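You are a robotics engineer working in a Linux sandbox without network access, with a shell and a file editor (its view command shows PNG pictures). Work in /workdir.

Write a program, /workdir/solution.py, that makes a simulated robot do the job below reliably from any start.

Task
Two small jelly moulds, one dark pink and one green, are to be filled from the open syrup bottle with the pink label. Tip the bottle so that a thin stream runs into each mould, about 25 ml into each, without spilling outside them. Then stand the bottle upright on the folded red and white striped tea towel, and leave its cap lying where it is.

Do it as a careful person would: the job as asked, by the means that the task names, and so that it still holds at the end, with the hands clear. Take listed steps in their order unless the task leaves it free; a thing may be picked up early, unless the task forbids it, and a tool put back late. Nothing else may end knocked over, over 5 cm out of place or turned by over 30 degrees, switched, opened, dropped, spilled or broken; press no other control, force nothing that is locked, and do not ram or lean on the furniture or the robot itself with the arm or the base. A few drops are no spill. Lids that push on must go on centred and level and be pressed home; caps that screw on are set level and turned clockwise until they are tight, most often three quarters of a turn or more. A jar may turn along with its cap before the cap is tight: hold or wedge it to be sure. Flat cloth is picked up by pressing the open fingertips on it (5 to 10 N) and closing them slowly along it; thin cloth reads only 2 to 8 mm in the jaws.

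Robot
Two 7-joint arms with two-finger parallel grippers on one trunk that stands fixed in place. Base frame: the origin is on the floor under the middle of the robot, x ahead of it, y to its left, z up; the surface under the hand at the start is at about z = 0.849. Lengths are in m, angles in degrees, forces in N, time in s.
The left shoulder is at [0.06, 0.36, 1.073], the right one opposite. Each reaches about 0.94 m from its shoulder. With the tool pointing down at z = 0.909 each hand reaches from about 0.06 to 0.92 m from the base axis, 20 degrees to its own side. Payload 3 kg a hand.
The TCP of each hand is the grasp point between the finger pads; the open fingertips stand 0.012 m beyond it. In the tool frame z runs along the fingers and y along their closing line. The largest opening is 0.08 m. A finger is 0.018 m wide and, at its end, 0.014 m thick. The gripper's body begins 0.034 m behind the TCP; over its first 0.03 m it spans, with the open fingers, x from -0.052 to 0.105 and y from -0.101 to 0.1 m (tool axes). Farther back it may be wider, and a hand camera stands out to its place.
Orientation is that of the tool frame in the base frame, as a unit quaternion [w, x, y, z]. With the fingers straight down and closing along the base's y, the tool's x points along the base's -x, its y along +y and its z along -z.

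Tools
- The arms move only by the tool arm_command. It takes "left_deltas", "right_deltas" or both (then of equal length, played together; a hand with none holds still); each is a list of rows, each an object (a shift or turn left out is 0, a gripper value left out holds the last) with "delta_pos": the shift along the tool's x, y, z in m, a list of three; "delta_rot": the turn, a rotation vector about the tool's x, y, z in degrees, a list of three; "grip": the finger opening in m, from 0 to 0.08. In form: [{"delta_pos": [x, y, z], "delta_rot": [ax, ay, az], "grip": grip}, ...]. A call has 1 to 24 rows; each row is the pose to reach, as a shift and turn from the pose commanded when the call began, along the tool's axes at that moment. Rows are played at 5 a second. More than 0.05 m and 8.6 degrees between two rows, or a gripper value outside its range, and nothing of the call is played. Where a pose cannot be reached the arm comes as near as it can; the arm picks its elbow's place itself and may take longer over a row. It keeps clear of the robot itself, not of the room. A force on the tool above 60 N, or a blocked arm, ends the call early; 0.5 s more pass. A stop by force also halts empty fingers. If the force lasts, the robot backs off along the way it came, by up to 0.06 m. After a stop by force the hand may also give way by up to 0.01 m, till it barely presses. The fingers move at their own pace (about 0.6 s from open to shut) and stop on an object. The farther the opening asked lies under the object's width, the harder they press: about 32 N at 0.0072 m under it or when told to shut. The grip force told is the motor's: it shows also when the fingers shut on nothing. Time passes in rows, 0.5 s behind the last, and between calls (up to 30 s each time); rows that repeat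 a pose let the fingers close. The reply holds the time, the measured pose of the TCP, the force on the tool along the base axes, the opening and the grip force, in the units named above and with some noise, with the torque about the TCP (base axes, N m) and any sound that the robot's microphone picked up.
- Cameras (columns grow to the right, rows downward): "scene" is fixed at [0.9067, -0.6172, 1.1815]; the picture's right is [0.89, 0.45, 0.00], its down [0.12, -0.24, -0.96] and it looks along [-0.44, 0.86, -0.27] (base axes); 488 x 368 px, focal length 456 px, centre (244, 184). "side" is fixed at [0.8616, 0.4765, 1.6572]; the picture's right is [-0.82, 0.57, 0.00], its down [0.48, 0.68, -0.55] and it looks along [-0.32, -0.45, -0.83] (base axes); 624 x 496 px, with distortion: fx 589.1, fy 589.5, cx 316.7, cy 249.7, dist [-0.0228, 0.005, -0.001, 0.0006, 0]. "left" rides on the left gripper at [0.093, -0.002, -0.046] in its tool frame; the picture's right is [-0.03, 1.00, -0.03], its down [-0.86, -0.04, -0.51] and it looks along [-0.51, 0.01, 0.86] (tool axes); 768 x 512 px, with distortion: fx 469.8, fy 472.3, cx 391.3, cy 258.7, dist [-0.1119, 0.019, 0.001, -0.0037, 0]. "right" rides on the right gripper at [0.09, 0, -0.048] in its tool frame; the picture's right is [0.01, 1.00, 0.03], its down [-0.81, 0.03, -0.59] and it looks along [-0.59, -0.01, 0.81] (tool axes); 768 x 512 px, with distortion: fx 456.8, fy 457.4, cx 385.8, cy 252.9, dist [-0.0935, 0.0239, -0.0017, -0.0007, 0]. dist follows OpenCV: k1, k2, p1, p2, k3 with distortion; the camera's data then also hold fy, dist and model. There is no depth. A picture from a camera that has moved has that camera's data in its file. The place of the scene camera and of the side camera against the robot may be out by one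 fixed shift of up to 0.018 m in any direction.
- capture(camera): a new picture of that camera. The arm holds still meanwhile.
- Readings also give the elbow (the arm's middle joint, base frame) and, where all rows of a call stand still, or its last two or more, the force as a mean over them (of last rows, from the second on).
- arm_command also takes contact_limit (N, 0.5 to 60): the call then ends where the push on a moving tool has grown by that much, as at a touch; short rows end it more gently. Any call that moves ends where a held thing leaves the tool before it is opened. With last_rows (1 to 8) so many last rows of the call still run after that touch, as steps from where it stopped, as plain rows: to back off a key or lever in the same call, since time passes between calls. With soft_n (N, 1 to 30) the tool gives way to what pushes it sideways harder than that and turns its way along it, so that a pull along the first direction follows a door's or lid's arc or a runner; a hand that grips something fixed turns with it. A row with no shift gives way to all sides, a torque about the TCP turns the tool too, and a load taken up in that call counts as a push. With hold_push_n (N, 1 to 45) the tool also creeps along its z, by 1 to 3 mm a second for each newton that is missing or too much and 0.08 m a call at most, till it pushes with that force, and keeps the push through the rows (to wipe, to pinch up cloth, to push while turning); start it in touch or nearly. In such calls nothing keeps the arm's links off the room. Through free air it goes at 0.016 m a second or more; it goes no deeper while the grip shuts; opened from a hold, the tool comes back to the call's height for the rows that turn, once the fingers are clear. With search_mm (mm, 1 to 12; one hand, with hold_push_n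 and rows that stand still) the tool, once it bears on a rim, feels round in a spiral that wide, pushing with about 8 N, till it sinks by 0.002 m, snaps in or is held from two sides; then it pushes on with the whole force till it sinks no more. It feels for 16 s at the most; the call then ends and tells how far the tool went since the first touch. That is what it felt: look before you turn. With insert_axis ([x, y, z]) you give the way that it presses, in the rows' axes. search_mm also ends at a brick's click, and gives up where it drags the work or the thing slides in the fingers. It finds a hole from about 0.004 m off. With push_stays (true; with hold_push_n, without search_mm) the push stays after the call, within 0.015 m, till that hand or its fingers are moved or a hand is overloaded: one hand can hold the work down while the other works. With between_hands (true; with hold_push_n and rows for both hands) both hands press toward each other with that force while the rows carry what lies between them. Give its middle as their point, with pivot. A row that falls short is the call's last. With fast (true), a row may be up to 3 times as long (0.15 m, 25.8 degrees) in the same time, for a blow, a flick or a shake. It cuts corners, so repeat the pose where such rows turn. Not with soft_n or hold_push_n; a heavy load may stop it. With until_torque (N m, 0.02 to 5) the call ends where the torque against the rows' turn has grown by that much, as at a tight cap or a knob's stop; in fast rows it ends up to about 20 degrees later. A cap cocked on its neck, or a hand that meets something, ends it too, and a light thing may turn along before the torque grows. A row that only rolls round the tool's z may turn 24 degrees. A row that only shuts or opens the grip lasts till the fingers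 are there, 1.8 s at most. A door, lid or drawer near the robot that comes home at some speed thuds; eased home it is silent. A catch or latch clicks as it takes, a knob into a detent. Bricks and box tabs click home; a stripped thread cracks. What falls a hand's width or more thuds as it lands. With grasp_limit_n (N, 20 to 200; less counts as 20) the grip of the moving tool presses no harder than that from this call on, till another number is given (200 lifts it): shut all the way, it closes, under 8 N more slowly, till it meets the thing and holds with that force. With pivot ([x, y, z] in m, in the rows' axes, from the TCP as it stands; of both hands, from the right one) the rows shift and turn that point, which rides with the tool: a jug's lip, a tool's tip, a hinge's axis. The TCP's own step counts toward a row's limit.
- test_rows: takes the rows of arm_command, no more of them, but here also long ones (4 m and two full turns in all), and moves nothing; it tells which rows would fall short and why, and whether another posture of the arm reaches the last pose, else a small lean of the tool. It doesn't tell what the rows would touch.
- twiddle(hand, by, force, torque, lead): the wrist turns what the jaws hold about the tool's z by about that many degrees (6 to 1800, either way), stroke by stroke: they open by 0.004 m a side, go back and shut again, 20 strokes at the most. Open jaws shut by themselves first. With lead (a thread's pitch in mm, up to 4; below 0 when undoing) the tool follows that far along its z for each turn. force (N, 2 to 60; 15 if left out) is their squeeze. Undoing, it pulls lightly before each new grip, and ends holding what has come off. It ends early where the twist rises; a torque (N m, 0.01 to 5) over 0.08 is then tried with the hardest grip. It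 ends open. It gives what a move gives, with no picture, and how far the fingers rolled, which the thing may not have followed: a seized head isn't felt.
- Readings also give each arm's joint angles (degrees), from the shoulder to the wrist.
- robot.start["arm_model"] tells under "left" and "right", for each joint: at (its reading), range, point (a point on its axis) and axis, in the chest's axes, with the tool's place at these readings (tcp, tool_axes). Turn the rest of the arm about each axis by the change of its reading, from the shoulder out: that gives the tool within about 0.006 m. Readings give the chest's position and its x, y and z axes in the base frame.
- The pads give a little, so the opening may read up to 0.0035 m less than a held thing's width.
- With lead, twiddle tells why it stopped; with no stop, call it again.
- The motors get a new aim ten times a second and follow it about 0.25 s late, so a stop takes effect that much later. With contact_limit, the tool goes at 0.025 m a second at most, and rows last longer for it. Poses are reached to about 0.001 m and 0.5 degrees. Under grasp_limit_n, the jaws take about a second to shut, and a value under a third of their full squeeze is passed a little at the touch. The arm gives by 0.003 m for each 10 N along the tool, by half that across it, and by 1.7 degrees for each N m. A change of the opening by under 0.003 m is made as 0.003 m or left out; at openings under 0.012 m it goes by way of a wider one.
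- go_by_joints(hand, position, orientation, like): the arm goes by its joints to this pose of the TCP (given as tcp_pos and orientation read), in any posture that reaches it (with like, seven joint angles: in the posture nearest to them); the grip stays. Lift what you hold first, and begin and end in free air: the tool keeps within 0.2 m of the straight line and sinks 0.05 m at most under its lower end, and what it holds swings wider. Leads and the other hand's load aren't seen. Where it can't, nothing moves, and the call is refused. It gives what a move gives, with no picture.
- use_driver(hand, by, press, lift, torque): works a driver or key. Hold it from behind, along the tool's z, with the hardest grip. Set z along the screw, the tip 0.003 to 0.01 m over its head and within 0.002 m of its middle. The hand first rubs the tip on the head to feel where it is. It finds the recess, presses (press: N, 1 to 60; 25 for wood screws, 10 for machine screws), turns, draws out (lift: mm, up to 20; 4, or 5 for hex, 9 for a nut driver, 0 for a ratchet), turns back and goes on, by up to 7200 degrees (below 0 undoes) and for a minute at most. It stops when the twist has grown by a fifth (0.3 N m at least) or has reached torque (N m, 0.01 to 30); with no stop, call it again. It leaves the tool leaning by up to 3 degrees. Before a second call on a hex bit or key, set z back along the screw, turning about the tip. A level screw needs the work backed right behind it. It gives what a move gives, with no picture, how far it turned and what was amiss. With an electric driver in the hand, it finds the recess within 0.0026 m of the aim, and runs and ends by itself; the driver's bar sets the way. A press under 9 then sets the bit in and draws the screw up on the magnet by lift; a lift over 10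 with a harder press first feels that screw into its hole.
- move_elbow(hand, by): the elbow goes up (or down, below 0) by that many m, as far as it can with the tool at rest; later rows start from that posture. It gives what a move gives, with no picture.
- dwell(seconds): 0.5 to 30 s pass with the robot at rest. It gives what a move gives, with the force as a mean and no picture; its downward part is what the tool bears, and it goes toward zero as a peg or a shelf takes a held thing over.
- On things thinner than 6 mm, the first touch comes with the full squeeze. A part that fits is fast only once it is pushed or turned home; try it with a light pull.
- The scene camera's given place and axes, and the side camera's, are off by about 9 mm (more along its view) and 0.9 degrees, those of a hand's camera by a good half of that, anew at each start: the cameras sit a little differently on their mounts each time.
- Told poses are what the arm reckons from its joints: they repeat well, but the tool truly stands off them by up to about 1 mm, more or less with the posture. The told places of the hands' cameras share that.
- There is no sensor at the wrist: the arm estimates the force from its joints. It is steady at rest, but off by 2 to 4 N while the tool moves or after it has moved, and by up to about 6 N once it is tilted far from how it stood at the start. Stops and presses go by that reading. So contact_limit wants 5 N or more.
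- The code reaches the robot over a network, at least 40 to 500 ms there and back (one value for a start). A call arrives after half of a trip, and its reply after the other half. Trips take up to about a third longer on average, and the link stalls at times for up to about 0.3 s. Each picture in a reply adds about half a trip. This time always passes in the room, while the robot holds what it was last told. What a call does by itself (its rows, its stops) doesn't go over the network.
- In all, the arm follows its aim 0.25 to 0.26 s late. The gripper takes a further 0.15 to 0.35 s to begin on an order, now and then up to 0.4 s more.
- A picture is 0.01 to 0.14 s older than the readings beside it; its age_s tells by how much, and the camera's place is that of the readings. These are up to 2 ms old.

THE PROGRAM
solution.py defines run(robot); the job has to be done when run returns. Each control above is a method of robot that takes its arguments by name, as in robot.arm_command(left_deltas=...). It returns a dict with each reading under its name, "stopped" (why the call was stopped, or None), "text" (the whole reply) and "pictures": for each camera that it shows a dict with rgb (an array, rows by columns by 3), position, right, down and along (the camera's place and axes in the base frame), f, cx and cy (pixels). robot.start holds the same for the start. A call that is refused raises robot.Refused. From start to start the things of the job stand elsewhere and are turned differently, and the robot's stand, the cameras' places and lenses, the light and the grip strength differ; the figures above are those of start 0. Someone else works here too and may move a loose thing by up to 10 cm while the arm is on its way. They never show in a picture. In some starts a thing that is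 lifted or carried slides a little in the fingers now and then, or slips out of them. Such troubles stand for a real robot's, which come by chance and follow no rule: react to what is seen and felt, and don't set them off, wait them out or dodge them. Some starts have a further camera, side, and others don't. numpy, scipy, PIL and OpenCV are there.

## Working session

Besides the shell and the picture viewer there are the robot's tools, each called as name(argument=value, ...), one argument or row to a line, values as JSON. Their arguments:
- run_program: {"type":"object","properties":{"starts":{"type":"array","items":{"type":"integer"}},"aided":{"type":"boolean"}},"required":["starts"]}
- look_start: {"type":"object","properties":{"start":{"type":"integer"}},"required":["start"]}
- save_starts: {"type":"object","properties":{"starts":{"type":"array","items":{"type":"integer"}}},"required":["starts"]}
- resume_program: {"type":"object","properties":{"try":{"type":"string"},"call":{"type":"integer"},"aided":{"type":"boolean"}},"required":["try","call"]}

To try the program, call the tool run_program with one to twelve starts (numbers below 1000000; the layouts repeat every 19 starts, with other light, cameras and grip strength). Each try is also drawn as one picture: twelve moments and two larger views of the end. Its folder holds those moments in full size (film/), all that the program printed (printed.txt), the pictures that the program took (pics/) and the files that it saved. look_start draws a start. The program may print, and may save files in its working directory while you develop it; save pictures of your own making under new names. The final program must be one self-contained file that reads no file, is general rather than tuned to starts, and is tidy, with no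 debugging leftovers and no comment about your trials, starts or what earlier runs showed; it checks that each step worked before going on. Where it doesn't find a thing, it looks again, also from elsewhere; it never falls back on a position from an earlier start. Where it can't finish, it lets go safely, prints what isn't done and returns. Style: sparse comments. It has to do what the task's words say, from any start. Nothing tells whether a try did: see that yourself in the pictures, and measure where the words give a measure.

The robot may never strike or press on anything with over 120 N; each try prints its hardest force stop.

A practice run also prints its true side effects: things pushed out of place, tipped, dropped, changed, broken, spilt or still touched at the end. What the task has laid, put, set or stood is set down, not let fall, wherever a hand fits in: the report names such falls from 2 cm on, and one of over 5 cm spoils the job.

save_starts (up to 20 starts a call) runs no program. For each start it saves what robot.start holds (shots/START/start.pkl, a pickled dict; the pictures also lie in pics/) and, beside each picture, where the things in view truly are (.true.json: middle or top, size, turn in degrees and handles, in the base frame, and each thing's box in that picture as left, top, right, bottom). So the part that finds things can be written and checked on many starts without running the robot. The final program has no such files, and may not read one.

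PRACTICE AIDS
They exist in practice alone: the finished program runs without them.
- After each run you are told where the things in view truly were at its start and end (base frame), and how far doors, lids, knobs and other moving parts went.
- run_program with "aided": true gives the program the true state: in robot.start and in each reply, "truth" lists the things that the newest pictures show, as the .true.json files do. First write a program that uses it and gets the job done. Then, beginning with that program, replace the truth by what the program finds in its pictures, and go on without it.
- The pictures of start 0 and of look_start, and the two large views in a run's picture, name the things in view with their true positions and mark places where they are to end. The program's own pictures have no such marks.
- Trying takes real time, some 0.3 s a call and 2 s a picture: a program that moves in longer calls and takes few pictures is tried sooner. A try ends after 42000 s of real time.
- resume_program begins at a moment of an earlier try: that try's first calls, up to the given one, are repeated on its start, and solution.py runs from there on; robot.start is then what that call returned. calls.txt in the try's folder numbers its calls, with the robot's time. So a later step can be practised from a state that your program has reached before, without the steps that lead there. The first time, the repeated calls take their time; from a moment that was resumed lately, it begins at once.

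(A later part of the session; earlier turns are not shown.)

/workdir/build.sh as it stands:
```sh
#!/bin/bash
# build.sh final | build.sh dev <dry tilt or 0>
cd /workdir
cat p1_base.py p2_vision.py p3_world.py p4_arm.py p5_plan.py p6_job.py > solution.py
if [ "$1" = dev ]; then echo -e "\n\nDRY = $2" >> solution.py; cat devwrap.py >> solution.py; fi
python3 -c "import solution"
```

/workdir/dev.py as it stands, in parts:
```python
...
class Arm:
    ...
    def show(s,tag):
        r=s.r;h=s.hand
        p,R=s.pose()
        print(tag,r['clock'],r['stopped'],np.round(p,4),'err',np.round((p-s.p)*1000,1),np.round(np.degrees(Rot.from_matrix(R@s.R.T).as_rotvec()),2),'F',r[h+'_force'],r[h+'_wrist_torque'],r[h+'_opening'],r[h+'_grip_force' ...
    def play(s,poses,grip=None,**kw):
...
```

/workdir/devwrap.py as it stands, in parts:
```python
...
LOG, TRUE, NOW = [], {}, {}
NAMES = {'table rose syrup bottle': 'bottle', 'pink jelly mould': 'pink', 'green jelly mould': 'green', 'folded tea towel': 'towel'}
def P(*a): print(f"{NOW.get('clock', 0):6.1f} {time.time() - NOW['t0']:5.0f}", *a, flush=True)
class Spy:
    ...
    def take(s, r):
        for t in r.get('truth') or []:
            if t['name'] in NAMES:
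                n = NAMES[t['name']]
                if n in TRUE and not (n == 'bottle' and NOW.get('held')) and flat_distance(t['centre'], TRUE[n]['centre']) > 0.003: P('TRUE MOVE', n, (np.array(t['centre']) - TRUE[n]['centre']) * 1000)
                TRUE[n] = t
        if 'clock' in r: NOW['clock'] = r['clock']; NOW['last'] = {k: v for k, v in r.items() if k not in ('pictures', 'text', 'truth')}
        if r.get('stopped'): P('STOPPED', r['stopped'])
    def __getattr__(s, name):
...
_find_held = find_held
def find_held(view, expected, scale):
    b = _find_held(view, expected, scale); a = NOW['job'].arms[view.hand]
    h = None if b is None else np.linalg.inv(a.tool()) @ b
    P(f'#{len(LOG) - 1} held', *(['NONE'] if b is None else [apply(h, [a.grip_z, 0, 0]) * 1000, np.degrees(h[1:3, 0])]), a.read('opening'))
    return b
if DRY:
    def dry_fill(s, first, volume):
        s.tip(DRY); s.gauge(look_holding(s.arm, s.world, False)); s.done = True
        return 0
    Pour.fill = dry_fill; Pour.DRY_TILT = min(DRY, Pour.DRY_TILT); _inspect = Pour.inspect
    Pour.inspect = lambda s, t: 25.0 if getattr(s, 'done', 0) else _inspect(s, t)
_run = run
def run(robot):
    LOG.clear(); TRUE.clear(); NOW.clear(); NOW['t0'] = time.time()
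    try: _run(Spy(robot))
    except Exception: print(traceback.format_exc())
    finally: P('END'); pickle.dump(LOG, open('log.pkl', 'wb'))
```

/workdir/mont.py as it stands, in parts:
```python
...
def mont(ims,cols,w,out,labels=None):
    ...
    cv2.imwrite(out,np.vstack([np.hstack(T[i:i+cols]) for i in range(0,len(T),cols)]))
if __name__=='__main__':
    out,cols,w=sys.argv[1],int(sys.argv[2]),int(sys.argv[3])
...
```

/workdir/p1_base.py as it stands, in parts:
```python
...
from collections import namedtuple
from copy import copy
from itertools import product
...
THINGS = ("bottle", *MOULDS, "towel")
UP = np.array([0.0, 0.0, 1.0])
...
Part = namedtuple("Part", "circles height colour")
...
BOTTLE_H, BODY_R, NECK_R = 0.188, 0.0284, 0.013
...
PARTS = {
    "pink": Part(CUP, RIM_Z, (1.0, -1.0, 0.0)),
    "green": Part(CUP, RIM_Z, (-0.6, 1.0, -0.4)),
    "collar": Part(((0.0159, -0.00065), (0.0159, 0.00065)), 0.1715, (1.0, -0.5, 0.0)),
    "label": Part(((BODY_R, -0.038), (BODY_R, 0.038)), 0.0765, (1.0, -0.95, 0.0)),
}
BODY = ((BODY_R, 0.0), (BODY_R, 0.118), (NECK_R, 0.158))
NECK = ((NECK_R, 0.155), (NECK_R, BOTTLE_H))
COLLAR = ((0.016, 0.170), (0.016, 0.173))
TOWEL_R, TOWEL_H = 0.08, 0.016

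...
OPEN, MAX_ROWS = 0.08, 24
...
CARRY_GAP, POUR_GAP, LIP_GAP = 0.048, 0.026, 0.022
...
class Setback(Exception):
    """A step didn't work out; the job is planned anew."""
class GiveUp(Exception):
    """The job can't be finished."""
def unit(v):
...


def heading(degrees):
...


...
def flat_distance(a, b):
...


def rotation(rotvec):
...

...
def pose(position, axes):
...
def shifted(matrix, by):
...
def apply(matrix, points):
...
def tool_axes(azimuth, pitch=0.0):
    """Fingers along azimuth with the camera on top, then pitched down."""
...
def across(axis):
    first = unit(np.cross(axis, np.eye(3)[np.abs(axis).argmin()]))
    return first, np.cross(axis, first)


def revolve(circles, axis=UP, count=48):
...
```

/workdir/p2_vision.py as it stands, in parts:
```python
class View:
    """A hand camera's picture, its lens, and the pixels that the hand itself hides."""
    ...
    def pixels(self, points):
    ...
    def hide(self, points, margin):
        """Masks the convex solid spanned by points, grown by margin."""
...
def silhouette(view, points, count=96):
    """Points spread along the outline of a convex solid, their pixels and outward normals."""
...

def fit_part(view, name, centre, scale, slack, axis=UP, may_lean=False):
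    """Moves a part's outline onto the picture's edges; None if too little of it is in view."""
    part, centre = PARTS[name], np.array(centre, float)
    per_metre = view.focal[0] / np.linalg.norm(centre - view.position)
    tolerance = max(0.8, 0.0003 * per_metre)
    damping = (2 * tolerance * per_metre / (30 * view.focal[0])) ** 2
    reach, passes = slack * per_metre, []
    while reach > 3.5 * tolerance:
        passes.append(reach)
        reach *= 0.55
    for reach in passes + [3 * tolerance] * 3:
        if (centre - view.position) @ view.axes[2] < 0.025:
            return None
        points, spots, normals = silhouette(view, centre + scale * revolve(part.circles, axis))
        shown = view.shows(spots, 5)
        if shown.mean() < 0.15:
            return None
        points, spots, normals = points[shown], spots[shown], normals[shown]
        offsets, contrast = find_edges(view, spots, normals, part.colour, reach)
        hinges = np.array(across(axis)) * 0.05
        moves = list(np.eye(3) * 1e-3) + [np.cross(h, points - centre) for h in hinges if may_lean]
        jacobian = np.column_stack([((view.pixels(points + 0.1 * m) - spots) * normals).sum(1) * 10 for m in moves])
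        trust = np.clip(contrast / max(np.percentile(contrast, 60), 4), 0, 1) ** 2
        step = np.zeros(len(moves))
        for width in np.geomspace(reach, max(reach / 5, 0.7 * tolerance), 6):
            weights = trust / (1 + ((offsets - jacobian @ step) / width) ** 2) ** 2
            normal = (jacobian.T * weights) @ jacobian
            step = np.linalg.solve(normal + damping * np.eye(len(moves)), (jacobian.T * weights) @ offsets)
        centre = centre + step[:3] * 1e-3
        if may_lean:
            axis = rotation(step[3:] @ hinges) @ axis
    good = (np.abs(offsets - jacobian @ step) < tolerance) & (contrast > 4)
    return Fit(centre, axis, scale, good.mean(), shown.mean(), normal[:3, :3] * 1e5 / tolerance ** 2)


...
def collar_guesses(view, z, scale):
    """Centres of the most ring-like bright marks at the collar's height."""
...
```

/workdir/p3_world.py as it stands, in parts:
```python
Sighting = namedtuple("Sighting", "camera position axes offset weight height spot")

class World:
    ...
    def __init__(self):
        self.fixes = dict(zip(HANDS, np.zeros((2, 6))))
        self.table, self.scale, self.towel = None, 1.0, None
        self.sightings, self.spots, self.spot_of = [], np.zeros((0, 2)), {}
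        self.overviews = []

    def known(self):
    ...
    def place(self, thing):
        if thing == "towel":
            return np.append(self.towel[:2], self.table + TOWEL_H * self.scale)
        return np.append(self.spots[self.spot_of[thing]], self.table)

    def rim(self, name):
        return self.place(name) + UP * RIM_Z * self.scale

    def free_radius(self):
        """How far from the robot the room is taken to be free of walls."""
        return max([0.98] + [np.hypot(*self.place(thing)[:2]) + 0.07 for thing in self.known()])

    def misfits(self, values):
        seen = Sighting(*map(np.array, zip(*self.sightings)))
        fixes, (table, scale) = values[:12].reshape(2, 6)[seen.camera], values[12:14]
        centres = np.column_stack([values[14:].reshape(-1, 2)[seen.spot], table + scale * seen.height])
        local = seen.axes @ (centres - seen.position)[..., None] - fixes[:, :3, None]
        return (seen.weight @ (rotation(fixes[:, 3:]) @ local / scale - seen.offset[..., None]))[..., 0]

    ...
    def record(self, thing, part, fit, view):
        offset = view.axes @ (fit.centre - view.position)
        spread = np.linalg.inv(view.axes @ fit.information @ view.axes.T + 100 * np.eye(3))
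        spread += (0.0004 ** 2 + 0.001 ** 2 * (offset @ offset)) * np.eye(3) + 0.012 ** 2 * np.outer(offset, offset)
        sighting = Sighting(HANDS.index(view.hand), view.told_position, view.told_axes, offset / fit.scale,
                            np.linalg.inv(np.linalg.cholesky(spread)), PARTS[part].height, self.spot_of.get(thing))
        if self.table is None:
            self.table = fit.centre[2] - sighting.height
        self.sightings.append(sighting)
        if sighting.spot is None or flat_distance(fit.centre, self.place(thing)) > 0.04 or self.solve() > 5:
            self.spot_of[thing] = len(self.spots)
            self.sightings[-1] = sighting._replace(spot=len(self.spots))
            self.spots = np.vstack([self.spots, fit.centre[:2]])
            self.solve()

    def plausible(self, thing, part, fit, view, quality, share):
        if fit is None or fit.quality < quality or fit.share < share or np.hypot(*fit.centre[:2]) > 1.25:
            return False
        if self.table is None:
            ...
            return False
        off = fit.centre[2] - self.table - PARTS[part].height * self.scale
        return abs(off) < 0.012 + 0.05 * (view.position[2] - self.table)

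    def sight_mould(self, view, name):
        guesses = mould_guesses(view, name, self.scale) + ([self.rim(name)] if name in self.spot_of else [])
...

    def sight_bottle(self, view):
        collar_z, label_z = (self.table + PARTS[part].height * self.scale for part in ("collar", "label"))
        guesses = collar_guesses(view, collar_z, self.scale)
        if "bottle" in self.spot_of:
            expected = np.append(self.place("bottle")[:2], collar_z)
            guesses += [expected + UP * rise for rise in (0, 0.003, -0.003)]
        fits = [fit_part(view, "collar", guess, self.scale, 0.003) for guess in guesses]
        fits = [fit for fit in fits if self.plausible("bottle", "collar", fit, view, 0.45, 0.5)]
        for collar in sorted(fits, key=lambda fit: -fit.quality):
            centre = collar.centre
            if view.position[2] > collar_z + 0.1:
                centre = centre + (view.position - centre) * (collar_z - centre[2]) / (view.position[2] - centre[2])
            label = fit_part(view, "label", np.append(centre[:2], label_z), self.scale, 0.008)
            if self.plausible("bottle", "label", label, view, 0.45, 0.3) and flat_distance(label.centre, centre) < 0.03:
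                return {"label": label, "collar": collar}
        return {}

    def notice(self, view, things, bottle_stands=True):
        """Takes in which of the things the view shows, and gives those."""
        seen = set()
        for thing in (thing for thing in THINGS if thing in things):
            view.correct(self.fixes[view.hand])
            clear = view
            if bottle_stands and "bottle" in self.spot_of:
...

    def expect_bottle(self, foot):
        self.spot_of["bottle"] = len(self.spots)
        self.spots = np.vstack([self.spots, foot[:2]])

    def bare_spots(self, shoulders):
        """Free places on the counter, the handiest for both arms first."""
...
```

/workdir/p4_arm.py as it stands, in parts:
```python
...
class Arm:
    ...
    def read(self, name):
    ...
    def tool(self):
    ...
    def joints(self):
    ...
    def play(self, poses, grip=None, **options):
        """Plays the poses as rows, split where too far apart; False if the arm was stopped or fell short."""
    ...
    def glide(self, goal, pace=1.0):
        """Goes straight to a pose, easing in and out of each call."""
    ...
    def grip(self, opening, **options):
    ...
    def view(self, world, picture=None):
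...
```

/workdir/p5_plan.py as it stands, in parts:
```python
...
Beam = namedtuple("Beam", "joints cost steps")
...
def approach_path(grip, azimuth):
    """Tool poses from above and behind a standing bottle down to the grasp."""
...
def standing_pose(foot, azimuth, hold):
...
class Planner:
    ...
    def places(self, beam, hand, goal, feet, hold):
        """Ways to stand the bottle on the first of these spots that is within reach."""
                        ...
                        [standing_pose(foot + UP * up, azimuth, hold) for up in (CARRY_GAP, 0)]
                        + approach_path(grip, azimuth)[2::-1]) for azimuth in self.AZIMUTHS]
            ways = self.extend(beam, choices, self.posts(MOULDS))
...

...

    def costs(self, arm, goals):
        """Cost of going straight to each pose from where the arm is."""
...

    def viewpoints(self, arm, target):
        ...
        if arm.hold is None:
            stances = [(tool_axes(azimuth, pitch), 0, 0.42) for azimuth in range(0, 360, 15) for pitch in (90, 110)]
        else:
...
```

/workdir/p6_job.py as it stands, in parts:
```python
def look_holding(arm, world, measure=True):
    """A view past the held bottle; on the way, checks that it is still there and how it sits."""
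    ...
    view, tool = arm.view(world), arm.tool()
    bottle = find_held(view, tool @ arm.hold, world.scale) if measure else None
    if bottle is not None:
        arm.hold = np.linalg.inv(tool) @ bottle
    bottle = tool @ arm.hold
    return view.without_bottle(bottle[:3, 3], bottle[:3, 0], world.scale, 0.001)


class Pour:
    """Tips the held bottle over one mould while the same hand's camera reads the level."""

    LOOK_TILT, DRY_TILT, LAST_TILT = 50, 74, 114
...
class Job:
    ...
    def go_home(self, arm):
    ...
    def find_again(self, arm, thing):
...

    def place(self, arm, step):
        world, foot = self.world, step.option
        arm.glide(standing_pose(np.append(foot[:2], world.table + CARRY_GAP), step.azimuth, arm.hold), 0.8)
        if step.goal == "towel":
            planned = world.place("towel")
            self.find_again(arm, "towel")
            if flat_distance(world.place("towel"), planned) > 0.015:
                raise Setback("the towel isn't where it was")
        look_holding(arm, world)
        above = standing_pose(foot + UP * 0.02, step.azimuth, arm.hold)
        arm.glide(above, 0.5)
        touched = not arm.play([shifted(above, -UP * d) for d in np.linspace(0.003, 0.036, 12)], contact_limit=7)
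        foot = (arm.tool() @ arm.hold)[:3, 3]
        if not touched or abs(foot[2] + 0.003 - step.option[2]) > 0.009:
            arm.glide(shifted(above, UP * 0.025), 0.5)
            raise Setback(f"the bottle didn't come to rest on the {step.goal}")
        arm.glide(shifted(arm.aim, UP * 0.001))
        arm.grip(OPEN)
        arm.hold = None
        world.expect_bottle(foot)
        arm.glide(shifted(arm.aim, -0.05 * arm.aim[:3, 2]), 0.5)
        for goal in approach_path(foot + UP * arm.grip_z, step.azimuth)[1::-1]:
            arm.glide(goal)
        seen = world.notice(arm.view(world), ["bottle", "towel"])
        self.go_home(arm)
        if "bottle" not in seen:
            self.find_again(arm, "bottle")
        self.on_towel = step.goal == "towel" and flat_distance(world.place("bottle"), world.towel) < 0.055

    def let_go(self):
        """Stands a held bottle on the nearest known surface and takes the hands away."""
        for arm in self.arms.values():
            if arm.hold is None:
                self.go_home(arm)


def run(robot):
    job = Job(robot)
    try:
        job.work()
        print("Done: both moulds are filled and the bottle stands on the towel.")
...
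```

```bash
cd /workdir && ls -la --time-style=full-iso runs/009_start*/printed.txt && cat > lg.py <<'E'
import pickle,sys,types
exec(''.join(open(f'/workdir/{f}').read() for f in ('p1_base.py','p2_vision.py','p3_world.py','p4_arm.py','p5_plan.py','p6_job.py')))
from mont import mont
np.set_printoptions(precision=1,suppress=True,linewidth=200)
def load(run):
    L=pickle.load(open(f'/workdir/runs/{run}/log.pkl','rb'))
    for e in L: e['picture']['rgb']=cv2.imdecode(e['picture']['rgb'],1)
    return L
def view_of(e):
    v=View(e['picture'],e['hand'],e['fix']); inner=e['last'][e['hand']+'_opening']/2-0.002
    outline=((inner,0.012),(inner+0.016,0.012),(inner,-0.04),(inner+0.03,-0.04))
    for side in (-1,1): v.hide(apply(e['tool'],[(x,side*y,z) for x in (-0.011,0.011) for y,z in outline]),0.004)
    return v
def img(e,g=0.7): return np.ascontiguousarray(np.uint8(255*(e['picture']['rgb'][...,::-1]/255)**g))
def dots(im,px,col=(0,255,0),r=1):
    for p in np.reshape(px,(-1,2)): cv2.circle(im,(int(round(p[0])),int(round(p[1]))),r,col,-1)
if __name__=='__main__':
    ims=[];lab=[]
    for a in sys.argv[3:]:
        run,idx=a.split(':'); L=load(run)
        for i in eval(f'np.r_[{idx.replace("-",":")}]'): ims.append(img(L[i])); lab.append(f'{run} #{i}')
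    mont(ims,int(sys.argv[1]),int(sys.argv[2]),'/workdir/v/a.png',lab)
E
python3 lg.py 3 640 009_start14:6,7 009_start0:7,17,18 009_start3:7,14,16,17
```

```text
-rw-r--r-- 1 agent agent 3728 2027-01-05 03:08:34.143249895 +0000 runs/009_start0/printed.txt
-rw-r--r-- 1 agent agent 1590 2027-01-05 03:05:10.568621416 +0000 runs/009_start14/printed.txt
-rw-r--r-- 1 agent agent 3245 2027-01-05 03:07:44.715247810 +0000 runs/009_start3/printed.txt
```

View /workdir/v/a.png

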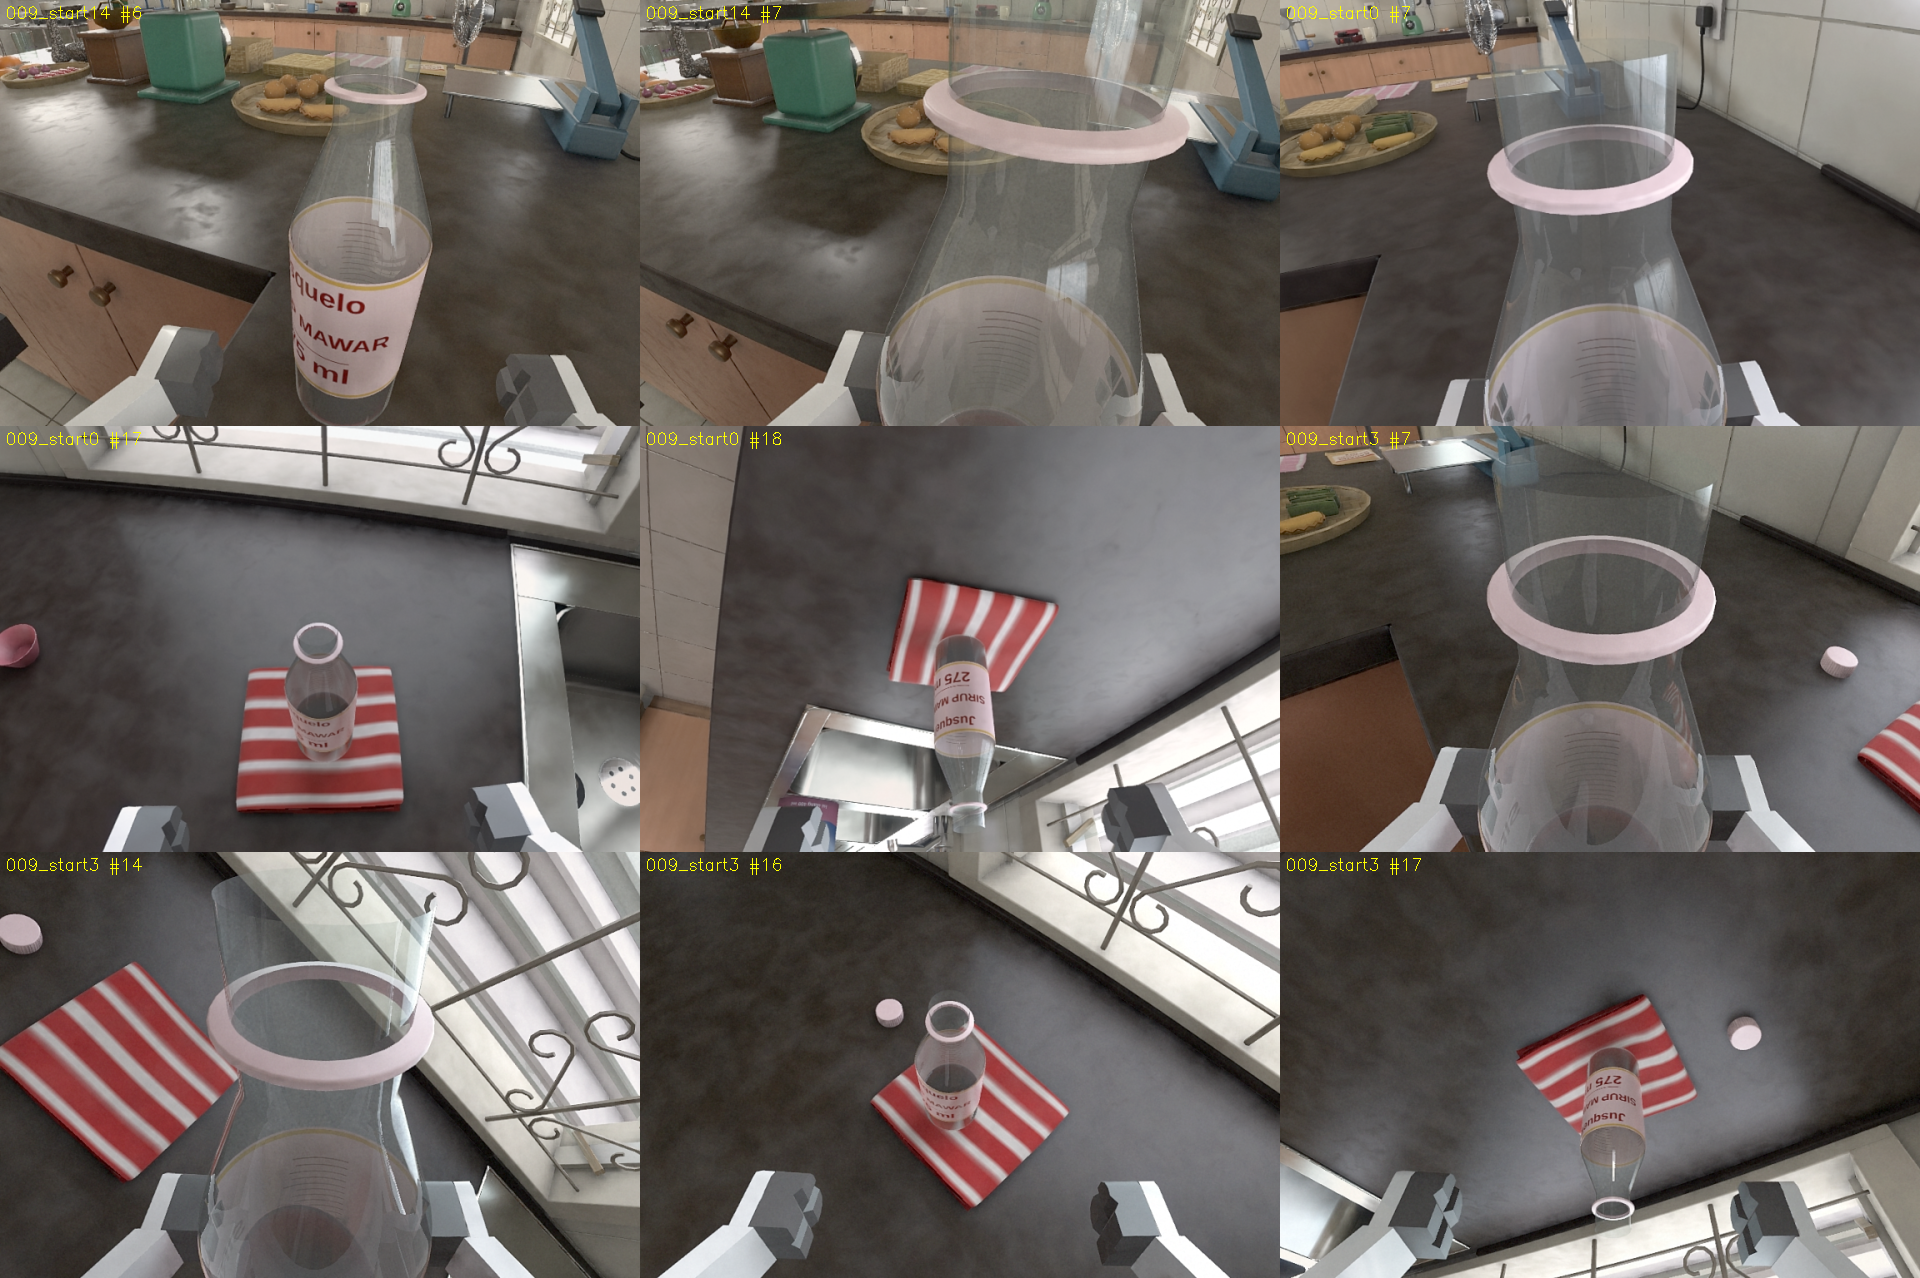

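```bash
cd /workdir && cat > t14.py <<'E'
from lg import *
PARTS['stripe']=Part(((BODY_R,0.0),),0.111,(-1,-1,2))
ims=[]
for run in ('009_start0','009_start3','009_start14'):
    L=load(run); h0=None
    for i,e in enumerate(L):
        if e['hold'] is None: continue
        if h0 is None: h0=e['hold']
        v=view_of(e); b=e['tool']@h0; o=[]; im=img(e)
        for n in ('collar','stripe'):
            f=fit_part(v,n,apply(b,[PARTS[n].height*e['scale'],0,0]),e['scale'],0.003,b[:3,0])
            o+=[n,apply(np.linalg.inv(b),f.centre)*1000/e['scale'],round(f.quality,2),round(f.share,2)]
            dots(im,silhouette(v,f.centre+e['scale']*revolve(PARTS[n].circles,b[:3,0]))[1],r=2)
        print(run,i,*o)
        if i in (7,9): ims.append(im)
mont(ims,3,640,'v/a.png')
E
python3 t14.py
```

```text
009_start0 7 collar [171.    0.2   2. ] 1.0 1.0 stripe [111.    0.1   1.3] 1.0 0.29
009_start0 8 collar [171.4   0.    2.4] 1.0 1.0 stripe [111.2   0.2   1.9] 1.0 0.29
009_start0 9 collar [171.6   0.4   2. ] 1.0 1.0 stripe [111.5   0.3   1. ] 0.96 0.28
009_start0 10 collar [171.1   0.2   1.6] 1.0 1.0 stripe [111.1   0.    0.7] 1.0 0.27
009_start0 11 collar [171.1   0.2   1.3] 0.93 1.0 stripe [111.2   0.1   0.4] 0.81 0.28
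009_start0 12 collar [170.9  -0.1   1. ] 0.82 1.0 stripe [110.9  -0.1   0.3] 0.73 0.27
009_start0 13 collar [170.8  -0.5   0.5] 0.84 1.0 stripe [110.8  -0.5   0.2] 0.73 0.27
009_start0 14 collar [171.   -0.3   0.7] 0.98 1.0 stripe [110.8  -0.1   0.6] 0.96 0.27
009_start0 15 collar [171.2   0.1   1.3] 0.97 1.0 stripe [111.    0.2   1.2] 0.93 0.29
009_start0 16 collar [171.4   0.    0.1] 0.79 1.0 stripe [110.6   0.2   0.9] 1.0 0.28
009_start3 7 collar [171.2  -0.2   0.9] 1.0 1.0 stripe [110.9  -0.3   0.8] 1.0 0.26
009_start3 8 collar [171.4  -0.2   0.2] 0.93 1.0 stripe [110.8  -0.4   0.8] 1.0 0.26
009_start3 9 collar [171.2  -0.2   0.6] 1.0 1.0 stripe [110.9  -0.1   1. ] 1.0 0.26
009_start3 10 collar [171.3   0.    0.3] 1.0 1.0 stripe [110.7   0.2   0.9] 1.0 0.26
009_start3 11 collar [171.    0.1   0.6] 0.94 1.0 stripe [110.7   0.2   1.1] 1.0 0.26
009_start3 12 collar [171.2  -0.2   0.3] 1.0 1.0 stripe [110.7  -0.2   1. ] 1.0 0.26
009_start3 13 collar [170.9   0.2   0.7] 1.0 1.0 stripe [110.5   0.2   1. ] 1.0 0.26
009_start3 14 collar [171.1   0.3   0.1] 0.72 1.0 stripe [110.8   0.3   0.8] 1.0 0.26
009_start3 15 collar [170.6   0.1   0.1] 0.9 1.0 stripe [110.2  -0.    0.8] 1.0 0.26
009_start14 7 collar [171.9   0.7   0.2] 0.66 1.0 stripe [111.3   0.4   0.6] 1.0 0.27
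```

View /workdir/v/a.png

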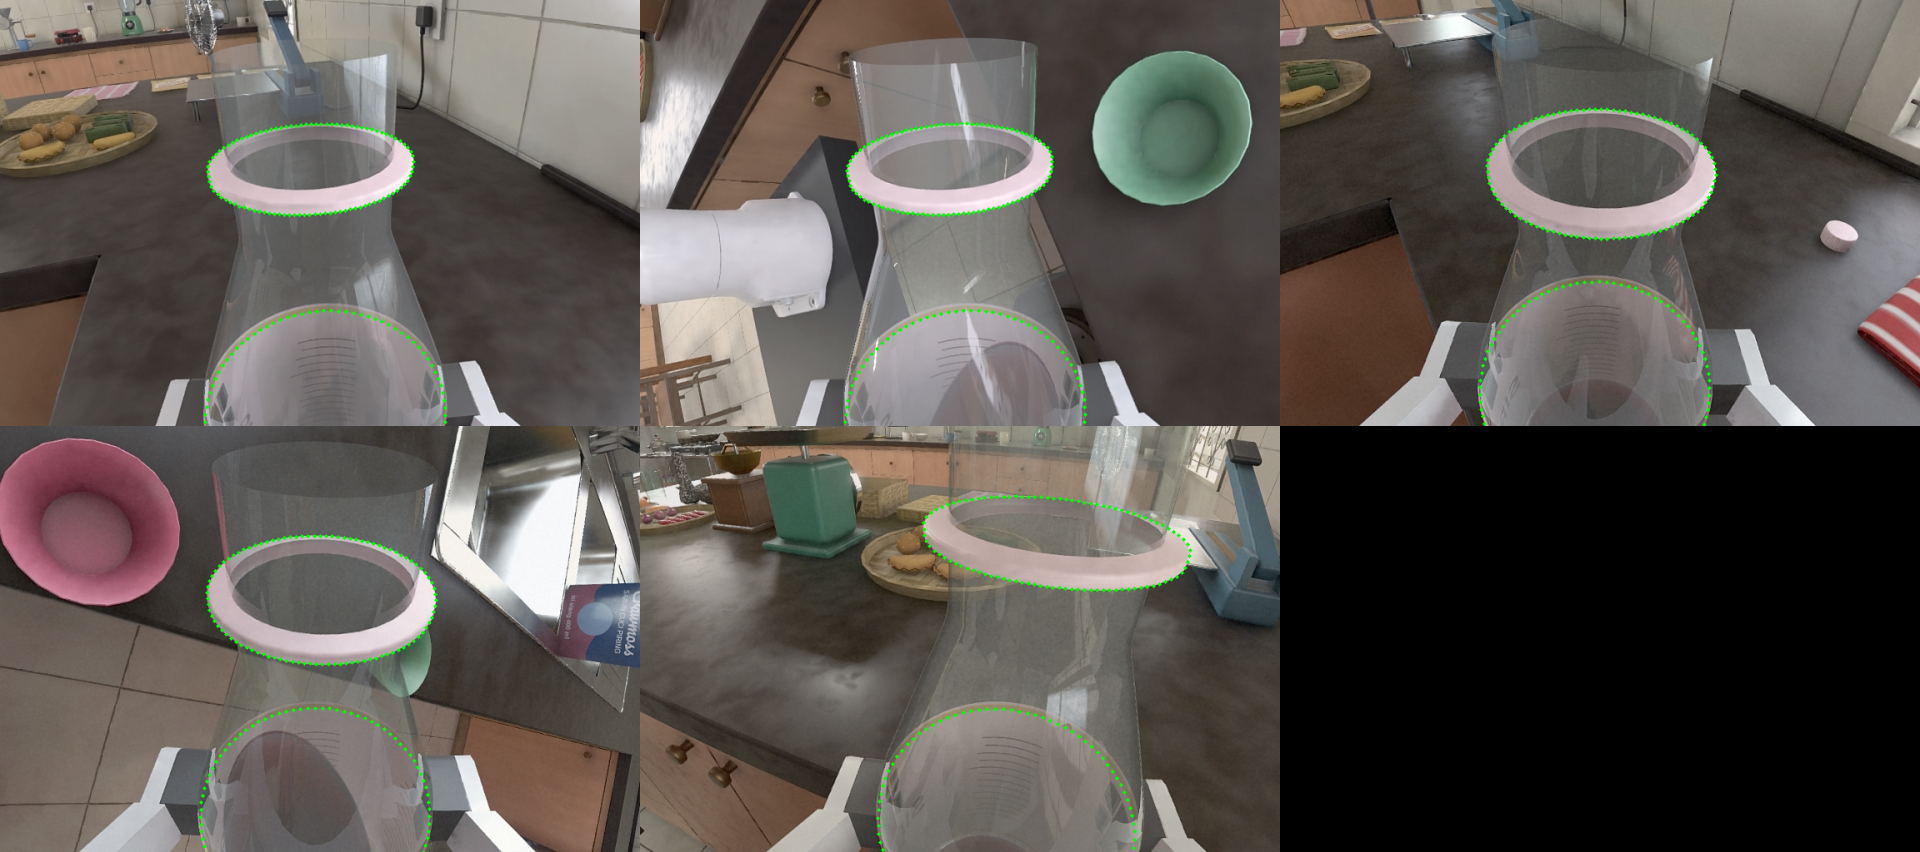

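```bash
cd /workdir && python3 - <<'E'
def sub(f,a,b):
    s=open(f).read(); assert s.count(a)==1,(f,a,s.count(a)); open(f,'w').write(s.replace(a,b))
def cut(f,a,z,b):
    s=open(f).read(); i=s.index(a); j=s.index(z,i) if z else len(s); open(f,'w').write(s[:i]+b+s[j:])
open('ed.py','w').write('''def sub(f,a,b):
    s=open(f).read(); assert s.count(a)==1,(f,a,s.count(a)); open(f,'w').write(s.replace(a,b))
def cut(f,a,z,b):
    s=open(f).read(); i=s.index(a); j=s.index(z,i) if z else len(s); open(f,'w').write(s[:i]+b+s[j:])
B,V,W,A,PL,J='p1_base.py p2_vision.py p3_world.py p4_arm.py p5_plan.py p6_job.py'.split()
''')
from ed import *
sub(B,'''0.0765, (1.0, -0.95, 0.0)),
''','''0.0765, (1.0, -0.95, 0.0)),
    "stripe": Part(((BODY_R, 0.0),), 0.1112, (-1.0, -1.0, 2.0)),
''')
sub(B,"TOWEL_R, TOWEL_H = 0.08, 0.016","TOWEL_R, TOWEL_H = 0.08, 0.010  # its height under the bottle's weight")
sub(V,", axis=UP, may_lean=False):",", axis=UP):")
sub(V,"shown.mean() < 0.15","shown.mean() < 0.1")
cut(V,"        hinges =","        trust =","        jacobian = np.column_stack([((view.pixels(points + m) - spots) * normals).sum(1) * 10 for m in np.eye(3) * 1e-4])\n")
sub(V,"np.zeros(len(moves))","np.zeros(3)"); sub(V,"np.eye(len(moves))","np.eye(3)"); sub(V,"normal[:3, :3] *","normal *")
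cut(V,"        if may_lean:","    good =","")
cut(V,"def find_held",None,'''def find_held(view, expected, scale):
    """Pose of the bottle in the fingers, from its collar and its label's stripe; None if they aren't made out."""
    height = PARTS["collar"].height * scale
    span = height - PARTS["stripe"].height * scale
    best, found = 1.0, None
    tries = product((0, -5, 5, -10, 10, -16, -22, -29), (0, -5, 5, -10, 10, -16, 16))
    for slide, swing in sorted(tries, key=np.linalg.norm):
        axis = expected[:3, :3] @ unit([1, 0, swing / 100])
        centre = apply(expected, [height + slide * 1e-3, 0, swing * 1e-3])
        for slack in (0.008, 0.004, 0.002):
            collar = fit_part(view, "collar", centre, scale, 0.4 * slack, axis)
            if collar is None or collar.quality < 0.25:
                break
            stripe = fit_part(view, "stripe", collar.centre - span * axis, scale, slack, axis)
            if stripe is None:
                break
            centre, axis = collar.centre, unit(collar.centre - stripe.centre)
        else:
            if collar.quality + stripe.quality > best and abs((centre - stripe.centre) @ axis - span) < 0.004:
                best, side = collar.quality + stripe.quality, unit(np.cross(expected[:3, 2], axis))
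                found = pose(centre - height * axis, np.column_stack([axis, side, np.cross(axis, side)]))
        if best > 1.4:
            break
    return found


''')
sub(W,'weight height spot")','weight height base spot")')
sub(W,"        self.overviews = []\n","        self.bases, self.overviews = dict.fromkeys(THINGS, 0.0), []\n")
sub(W,"self.spots[self.spot_of[thing]], self.table)","self.spots[self.spot_of[thing]], self.table + self.bases[thing])")
sub(W,"table + scale * seen.height]","table + seen.base + scale * seen.height]")
sub(W,"np.linalg.inv(np.linalg.cholesky(spread)), PARTS[part].height, self.spot_of.get(thing))","np.linalg.inv(np.linalg.cholesky(spread)), PARTS[part].height, self.bases[thing],\n                            self.spot_of.get(thing))")
cut(W,"        off = fit.centre[2]","    def sight_mould",'''        return abs(fit.centre[2] - self.level(thing, part)) < 0.012 + 0.05 * (view.position[2] - self.table)

''')
cut(W,"    def rim(","    def free_radius",'''    def level(self, thing, part):
        return self.table + self.bases[thing] + PARTS[part].height * self.scale

    def centre(self, thing, part):
        return np.append(self.place(thing)[:2], self.level(thing, part))

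    def rim(self, name):
        return self.centre(name, name)

''')
cut(W,"    def sight_bottle","    def notice",'''    def sight_bottle(self, view):
        """Either part is proof enough where the bottle is expected; elsewhere it takes both."""
        if "bottle" in self.spot_of:
            fits = {}
            for part, slack in (("label", 0.006), ("collar", 0.003)):
                centre = self.centre("bottle", part)
                fit = fit_part(view, part, centre, self.scale, slack)
                if self.plausible("bottle", part, fit, view, 0.6, 0.5) and flat_distance(fit.centre, centre) < 0.012:
                    fits[part] = fit
            if fits:
                return fits
        collar_z = self.level("bottle", "collar")
        for centre in collar_guesses(view, collar_z, self.scale):
            collar = fit_part(view, "collar", centre, self.scale, 0.003)
            label = fit_part(view, "label", np.append(centre[:2], self.level("bottle", "label")), self.scale, 0.01)
            if (self.plausible("bottle", "collar", collar, view, 0.45, 0.5)
                    and self.plausible("bottle", "label", label, view, 0.45, 0.3)
                    and flat_distance(label.centre, centre) < 0.035):
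                return {"label": label, "collar": collar}
        return {}

''')
sub(W,'''    def expect_bottle(self, foot):
        self.spot_of["bottle"] = len(self.spots)''','''    def expect_bottle(self, foot, base):
        self.spot_of["bottle"], self.bases["bottle"] = len(self.spots), base''')
sub(PL,"[(tool_axes(azimuth, pitch), 0, 0.42) for azimuth in range(0, 360, 15) for pitch in (90, 110)]","[(tool_axes(azimuth, pitch), 0, 0.34) for azimuth in range(0, 360, 15) for pitch in (75, 95)]\n            target = target + UP * BOTTLE_H / 2")
cut(J,"    def place(","def run(",'''    def place(self, arm, step):
        world, foot = self.world, step.option
        arm.glide(standing_pose(np.append(foot[:2], world.table + CARRY_GAP), step.azimuth, arm.hold), 0.8)
        if step.goal == "towel":
            planned = world.place("towel")
            self.find_again(arm, "towel")
            moved = world.place("towel") - planned
            foot = foot + moved
            if np.linalg.norm(moved) > 0.03 or not self.planner.can_go(arm, standing_pose(foot, step.azimuth, arm.hold)):
                raise Setback("the towel isn't where it was")
        look_holding(arm, world)
        self.set_down(arm, foot, step.azimuth)
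        seen = world.notice(arm.view(world), ["bottle", "towel"])
        self.go_home(arm)
        if "bottle" not in seen:
            self.find_again(arm, "bottle")
        self.on_towel = step.goal == "towel" and flat_distance(world.place("bottle"), world.towel) < 0.055

    def set_down(self, arm, foot, azimuth):
        """Lowers the bottle till it stands, lets go only if that is at the height expected, and backs away."""
        above = standing_pose(foot + UP * 0.022, azimuth, arm.hold)
        arm.glide(above, 0.5)
        touched = not arm.play([shifted(above, -UP * d) for d in np.linspace(0.003, 0.042, 14)], contact_limit=7)
        if not touched or abs((arm.tool() @ arm.hold)[2, 3] - foot[2]) > 0.007:
            arm.glide(shifted(above, UP * 0.02), 0.5)
            raise Setback("the bottle didn't come to rest as expected")
        arm.grip(OPEN)
        arm.hold = None
        self.world.expect_bottle(foot, foot[2] - self.world.table)
        arm.glide(shifted(arm.aim, -0.06 * heading(azimuth)), 0.5)
        arm.glide(approach_path(foot + UP * arm.grip_z, azimuth)[0])

    def let_go(self):
        """Stands a held bottle on the counter and takes the hands away."""
        for arm in self.arms.values():
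            for _ in range(3):
                with suppress(Setback, GiveUp, self.robot.Refused):
                    if arm.hold is not None:
                        self.place(arm, self.planner.way_down(arm))
                    self.go_home(arm)
                    break


''')
sub(B,"from copy","from contextlib import suppress\nfrom copy")
sub(PL,"approach_path(grip, azimuth)[2::-1]","approach_path(grip, azimuth)[2::-2]")
sub(PL,'''    def costs(''','''    def way_down(self, arm):
        """The step that stands the held bottle back where it stood, or on any bare place."""
        spots = [self.world.place("bottle")] + self.world.bare_spots([arm.shoulder])
        for _, steps in self.places(Beam(arm.joints(), np.zeros(1), [[]]), arm.hand, "counter", spots, arm.hold):
            return steps[0]
        raise GiveUp("there is no place for the bottle")

    def can_go(self, arm, goal):
        return np.isfinite(self.costs(arm, [goal])[0])

    def costs(''')
sub('devwrap.py',"P('STOPPED', r['stopped'])","P('STOPPED', r['stopped'][:60], r['left_force'], r['right_force'])")
E
cat > t14.py <<'E'
from lg import *
import time
rng=np.random.default_rng(0); n=bad=none=0; t0=time.time()
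for run in sys.argv[1:]:
    L=load(run); h0=None
    for i,e in enumerate(L):
        if e['hold'] is None: continue
        if h0 is None: h0=e['hold']
        v=view_of(e); b=e['tool']@h0
        for k in range(4):
            d=np.array([rng.uniform(-5,20),rng.uniform(-6,6),rng.uniform(-10,10)])*(k>0)
            f=find_held(v,e['tool']@pose([d[0]/1e3,0,d[1]/1e3],rotation([0,np.radians(d[2]),0]))@h0,e['scale']); n+=1
            if f is None: none+=1; print('none',run,i,d); continue
            r=np.linalg.inv(b)@f; a=np.degrees(r[1:3,0]); p=apply(r,[.188,0,0])*1000-[188,0,0]
            if np.abs(a).max()>1.5 or np.abs(p).max()>3: bad+=1; print(run,i,d,a,p)
print(n,bad,none,(time.time()-t0)/n)
E
python3 t14.py 009_start0 009_start3 009_start14; ./build.sh dev 66
```

```text
009_start0 7 [-4.6  3.8  8.3] [0.2 2. ] [-0.6  0.3  3.3]
009_start0 7 [10.2  2.8  0.9] [0.3 1.2] [-0.5  0.3  3.3]
009_start0 7 [18.4  3.8 -9.9] [0.7 4.8] [-2.4  1.3 15.8]
009_start0 8 [-0.6  4.4  0.8] [-0.1  1.8] [-0.3  0.   3.8]
009_start0 8 [-1.9  2.   2.9] [0.1 1.5] [-0.3  0.1  4. ]
009_start0 9 [19.5  2.2  3. ] [0.1 1.5] [0.2 0.4 3.1]
009_start0 9 [12.2 -1.3 -7.3] [0.1 1.9] [-0.7  0.3  7.9]
009_start0 10 [17.3 -3.3  2.5] [0.2 1.5] [-0.3  0.3  2.8]
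009_start0 16 [-0.  0.  0.] [ 0.2 -2.2] [ 0.4  0.4 -1.7]
009_start0 16 [-4.3  2.6 -9.7] [1.6 9. ] [-9.5  3.4 27.5]
009_start3 8 [ 9.8  4.2 -7.1] [0.1 4.1] [-2.8 -0.1 11.1]
009_start3 12 [11.8  2.6 -6.7] [0.  2.3] [-2.  -0.2  7.1]
009_start3 13 [-0.3  2.1 -6.1] [-0.   1.9] [-2.   0.2  6.1]
009_start3 14 [-0.6 -1.3 -8.7] [ 0.2 -1.6] [ 0.3  0.6 -1.3]
009_start3 15 [10.9 -0.  -6.7] [ 0.5 -1.6] [-0.5  0.5 -1.1]
009_start14 7 [6.5 0.1 5.8] [-1.  -3.8] [  6.3  -1.8 -10.6]
009_start14 7 [-2.7  0.9 -6.1] [1.3 1. ] [-3.2  2.4  5.4]
80 17 0 0.12253905534744262
```

```bash
cd /workdir && python3 - <<'E'
from ed import *
sub(V,"for slack in (0.008, 0.004, 0.002):","for slack in (0.008, 0.005, 0.004, 0.002):")
sub(V,"if best > 1.4:","if best > 1.85:")
E
python3 t14.py 009_start0 009_start3 009_start14; ./build.sh dev 66
```

```text
009_start0 7 [-4.6  3.8  8.3] [-0.   1.8] [-0.6  0.2  3.1]
009_start0 9 [12.2 -1.3 -7.3] [0.1 1.8] [0.1 0.4 3. ]
009_start0 16 [-0.  0.  0.] [-0.2  2.3] [-1.4 -0.4  3.6]
009_start0 16 [-4.3  2.6 -9.7] [-0.3  2.2] [-1.4 -0.4  3.7]
009_start0 16 [-3.3  4.1 -8.7] [ 0.2 -2.2] [ 0.4  0.4 -1.7]
009_start3 7 [17.2 -3.3 -7.5] [0.1 1.7] [-0.8 -0.2  2.3]
009_start3 15 [-3.2 -5.2  7.4] [-0.4  1.6] [-1.9 -0.4  2.2]
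80 7 0 0.4393220663070679
```

```bash
cd /workdir && python3 - <<'E'
from ed import *
cut(J,"    bottle = find_held","    return view.without",'''    bottle = tool @ arm.hold
    found = find_held(view, bottle, world.scale) if measure else None
    if found is not None:
        lip_shift = apply(np.linalg.inv(bottle) @ found, [BOTTLE_H, 0, 0]) - [BOTTLE_H, 0, 0]
        if (np.abs(lip_shift) > [0.0025, 0.004, 0.0045]).any():
            bottle, arm.hold = found, np.linalg.inv(tool) @ found
''')
E
./build.sh dev 66
```

```text
(no output)
```

```bash
cd /workdir && python3 - <<'E'
from ed import *
sub('devwrap.py','''*a, flush=True)''','''*a, flush=True, file=NOW['f'])
_print = print
def print(*a, **k):
    _print(*a, **k)
    if not k: P('>>', *a)''')
sub('devwrap.py',"NOW['t0'] = time.time()\n","NOW['t0'] = time.time(); NOW['f'] = open('trace.txt', 'w')\n")
E
./build.sh dev 66
```

```text
(no output)
```

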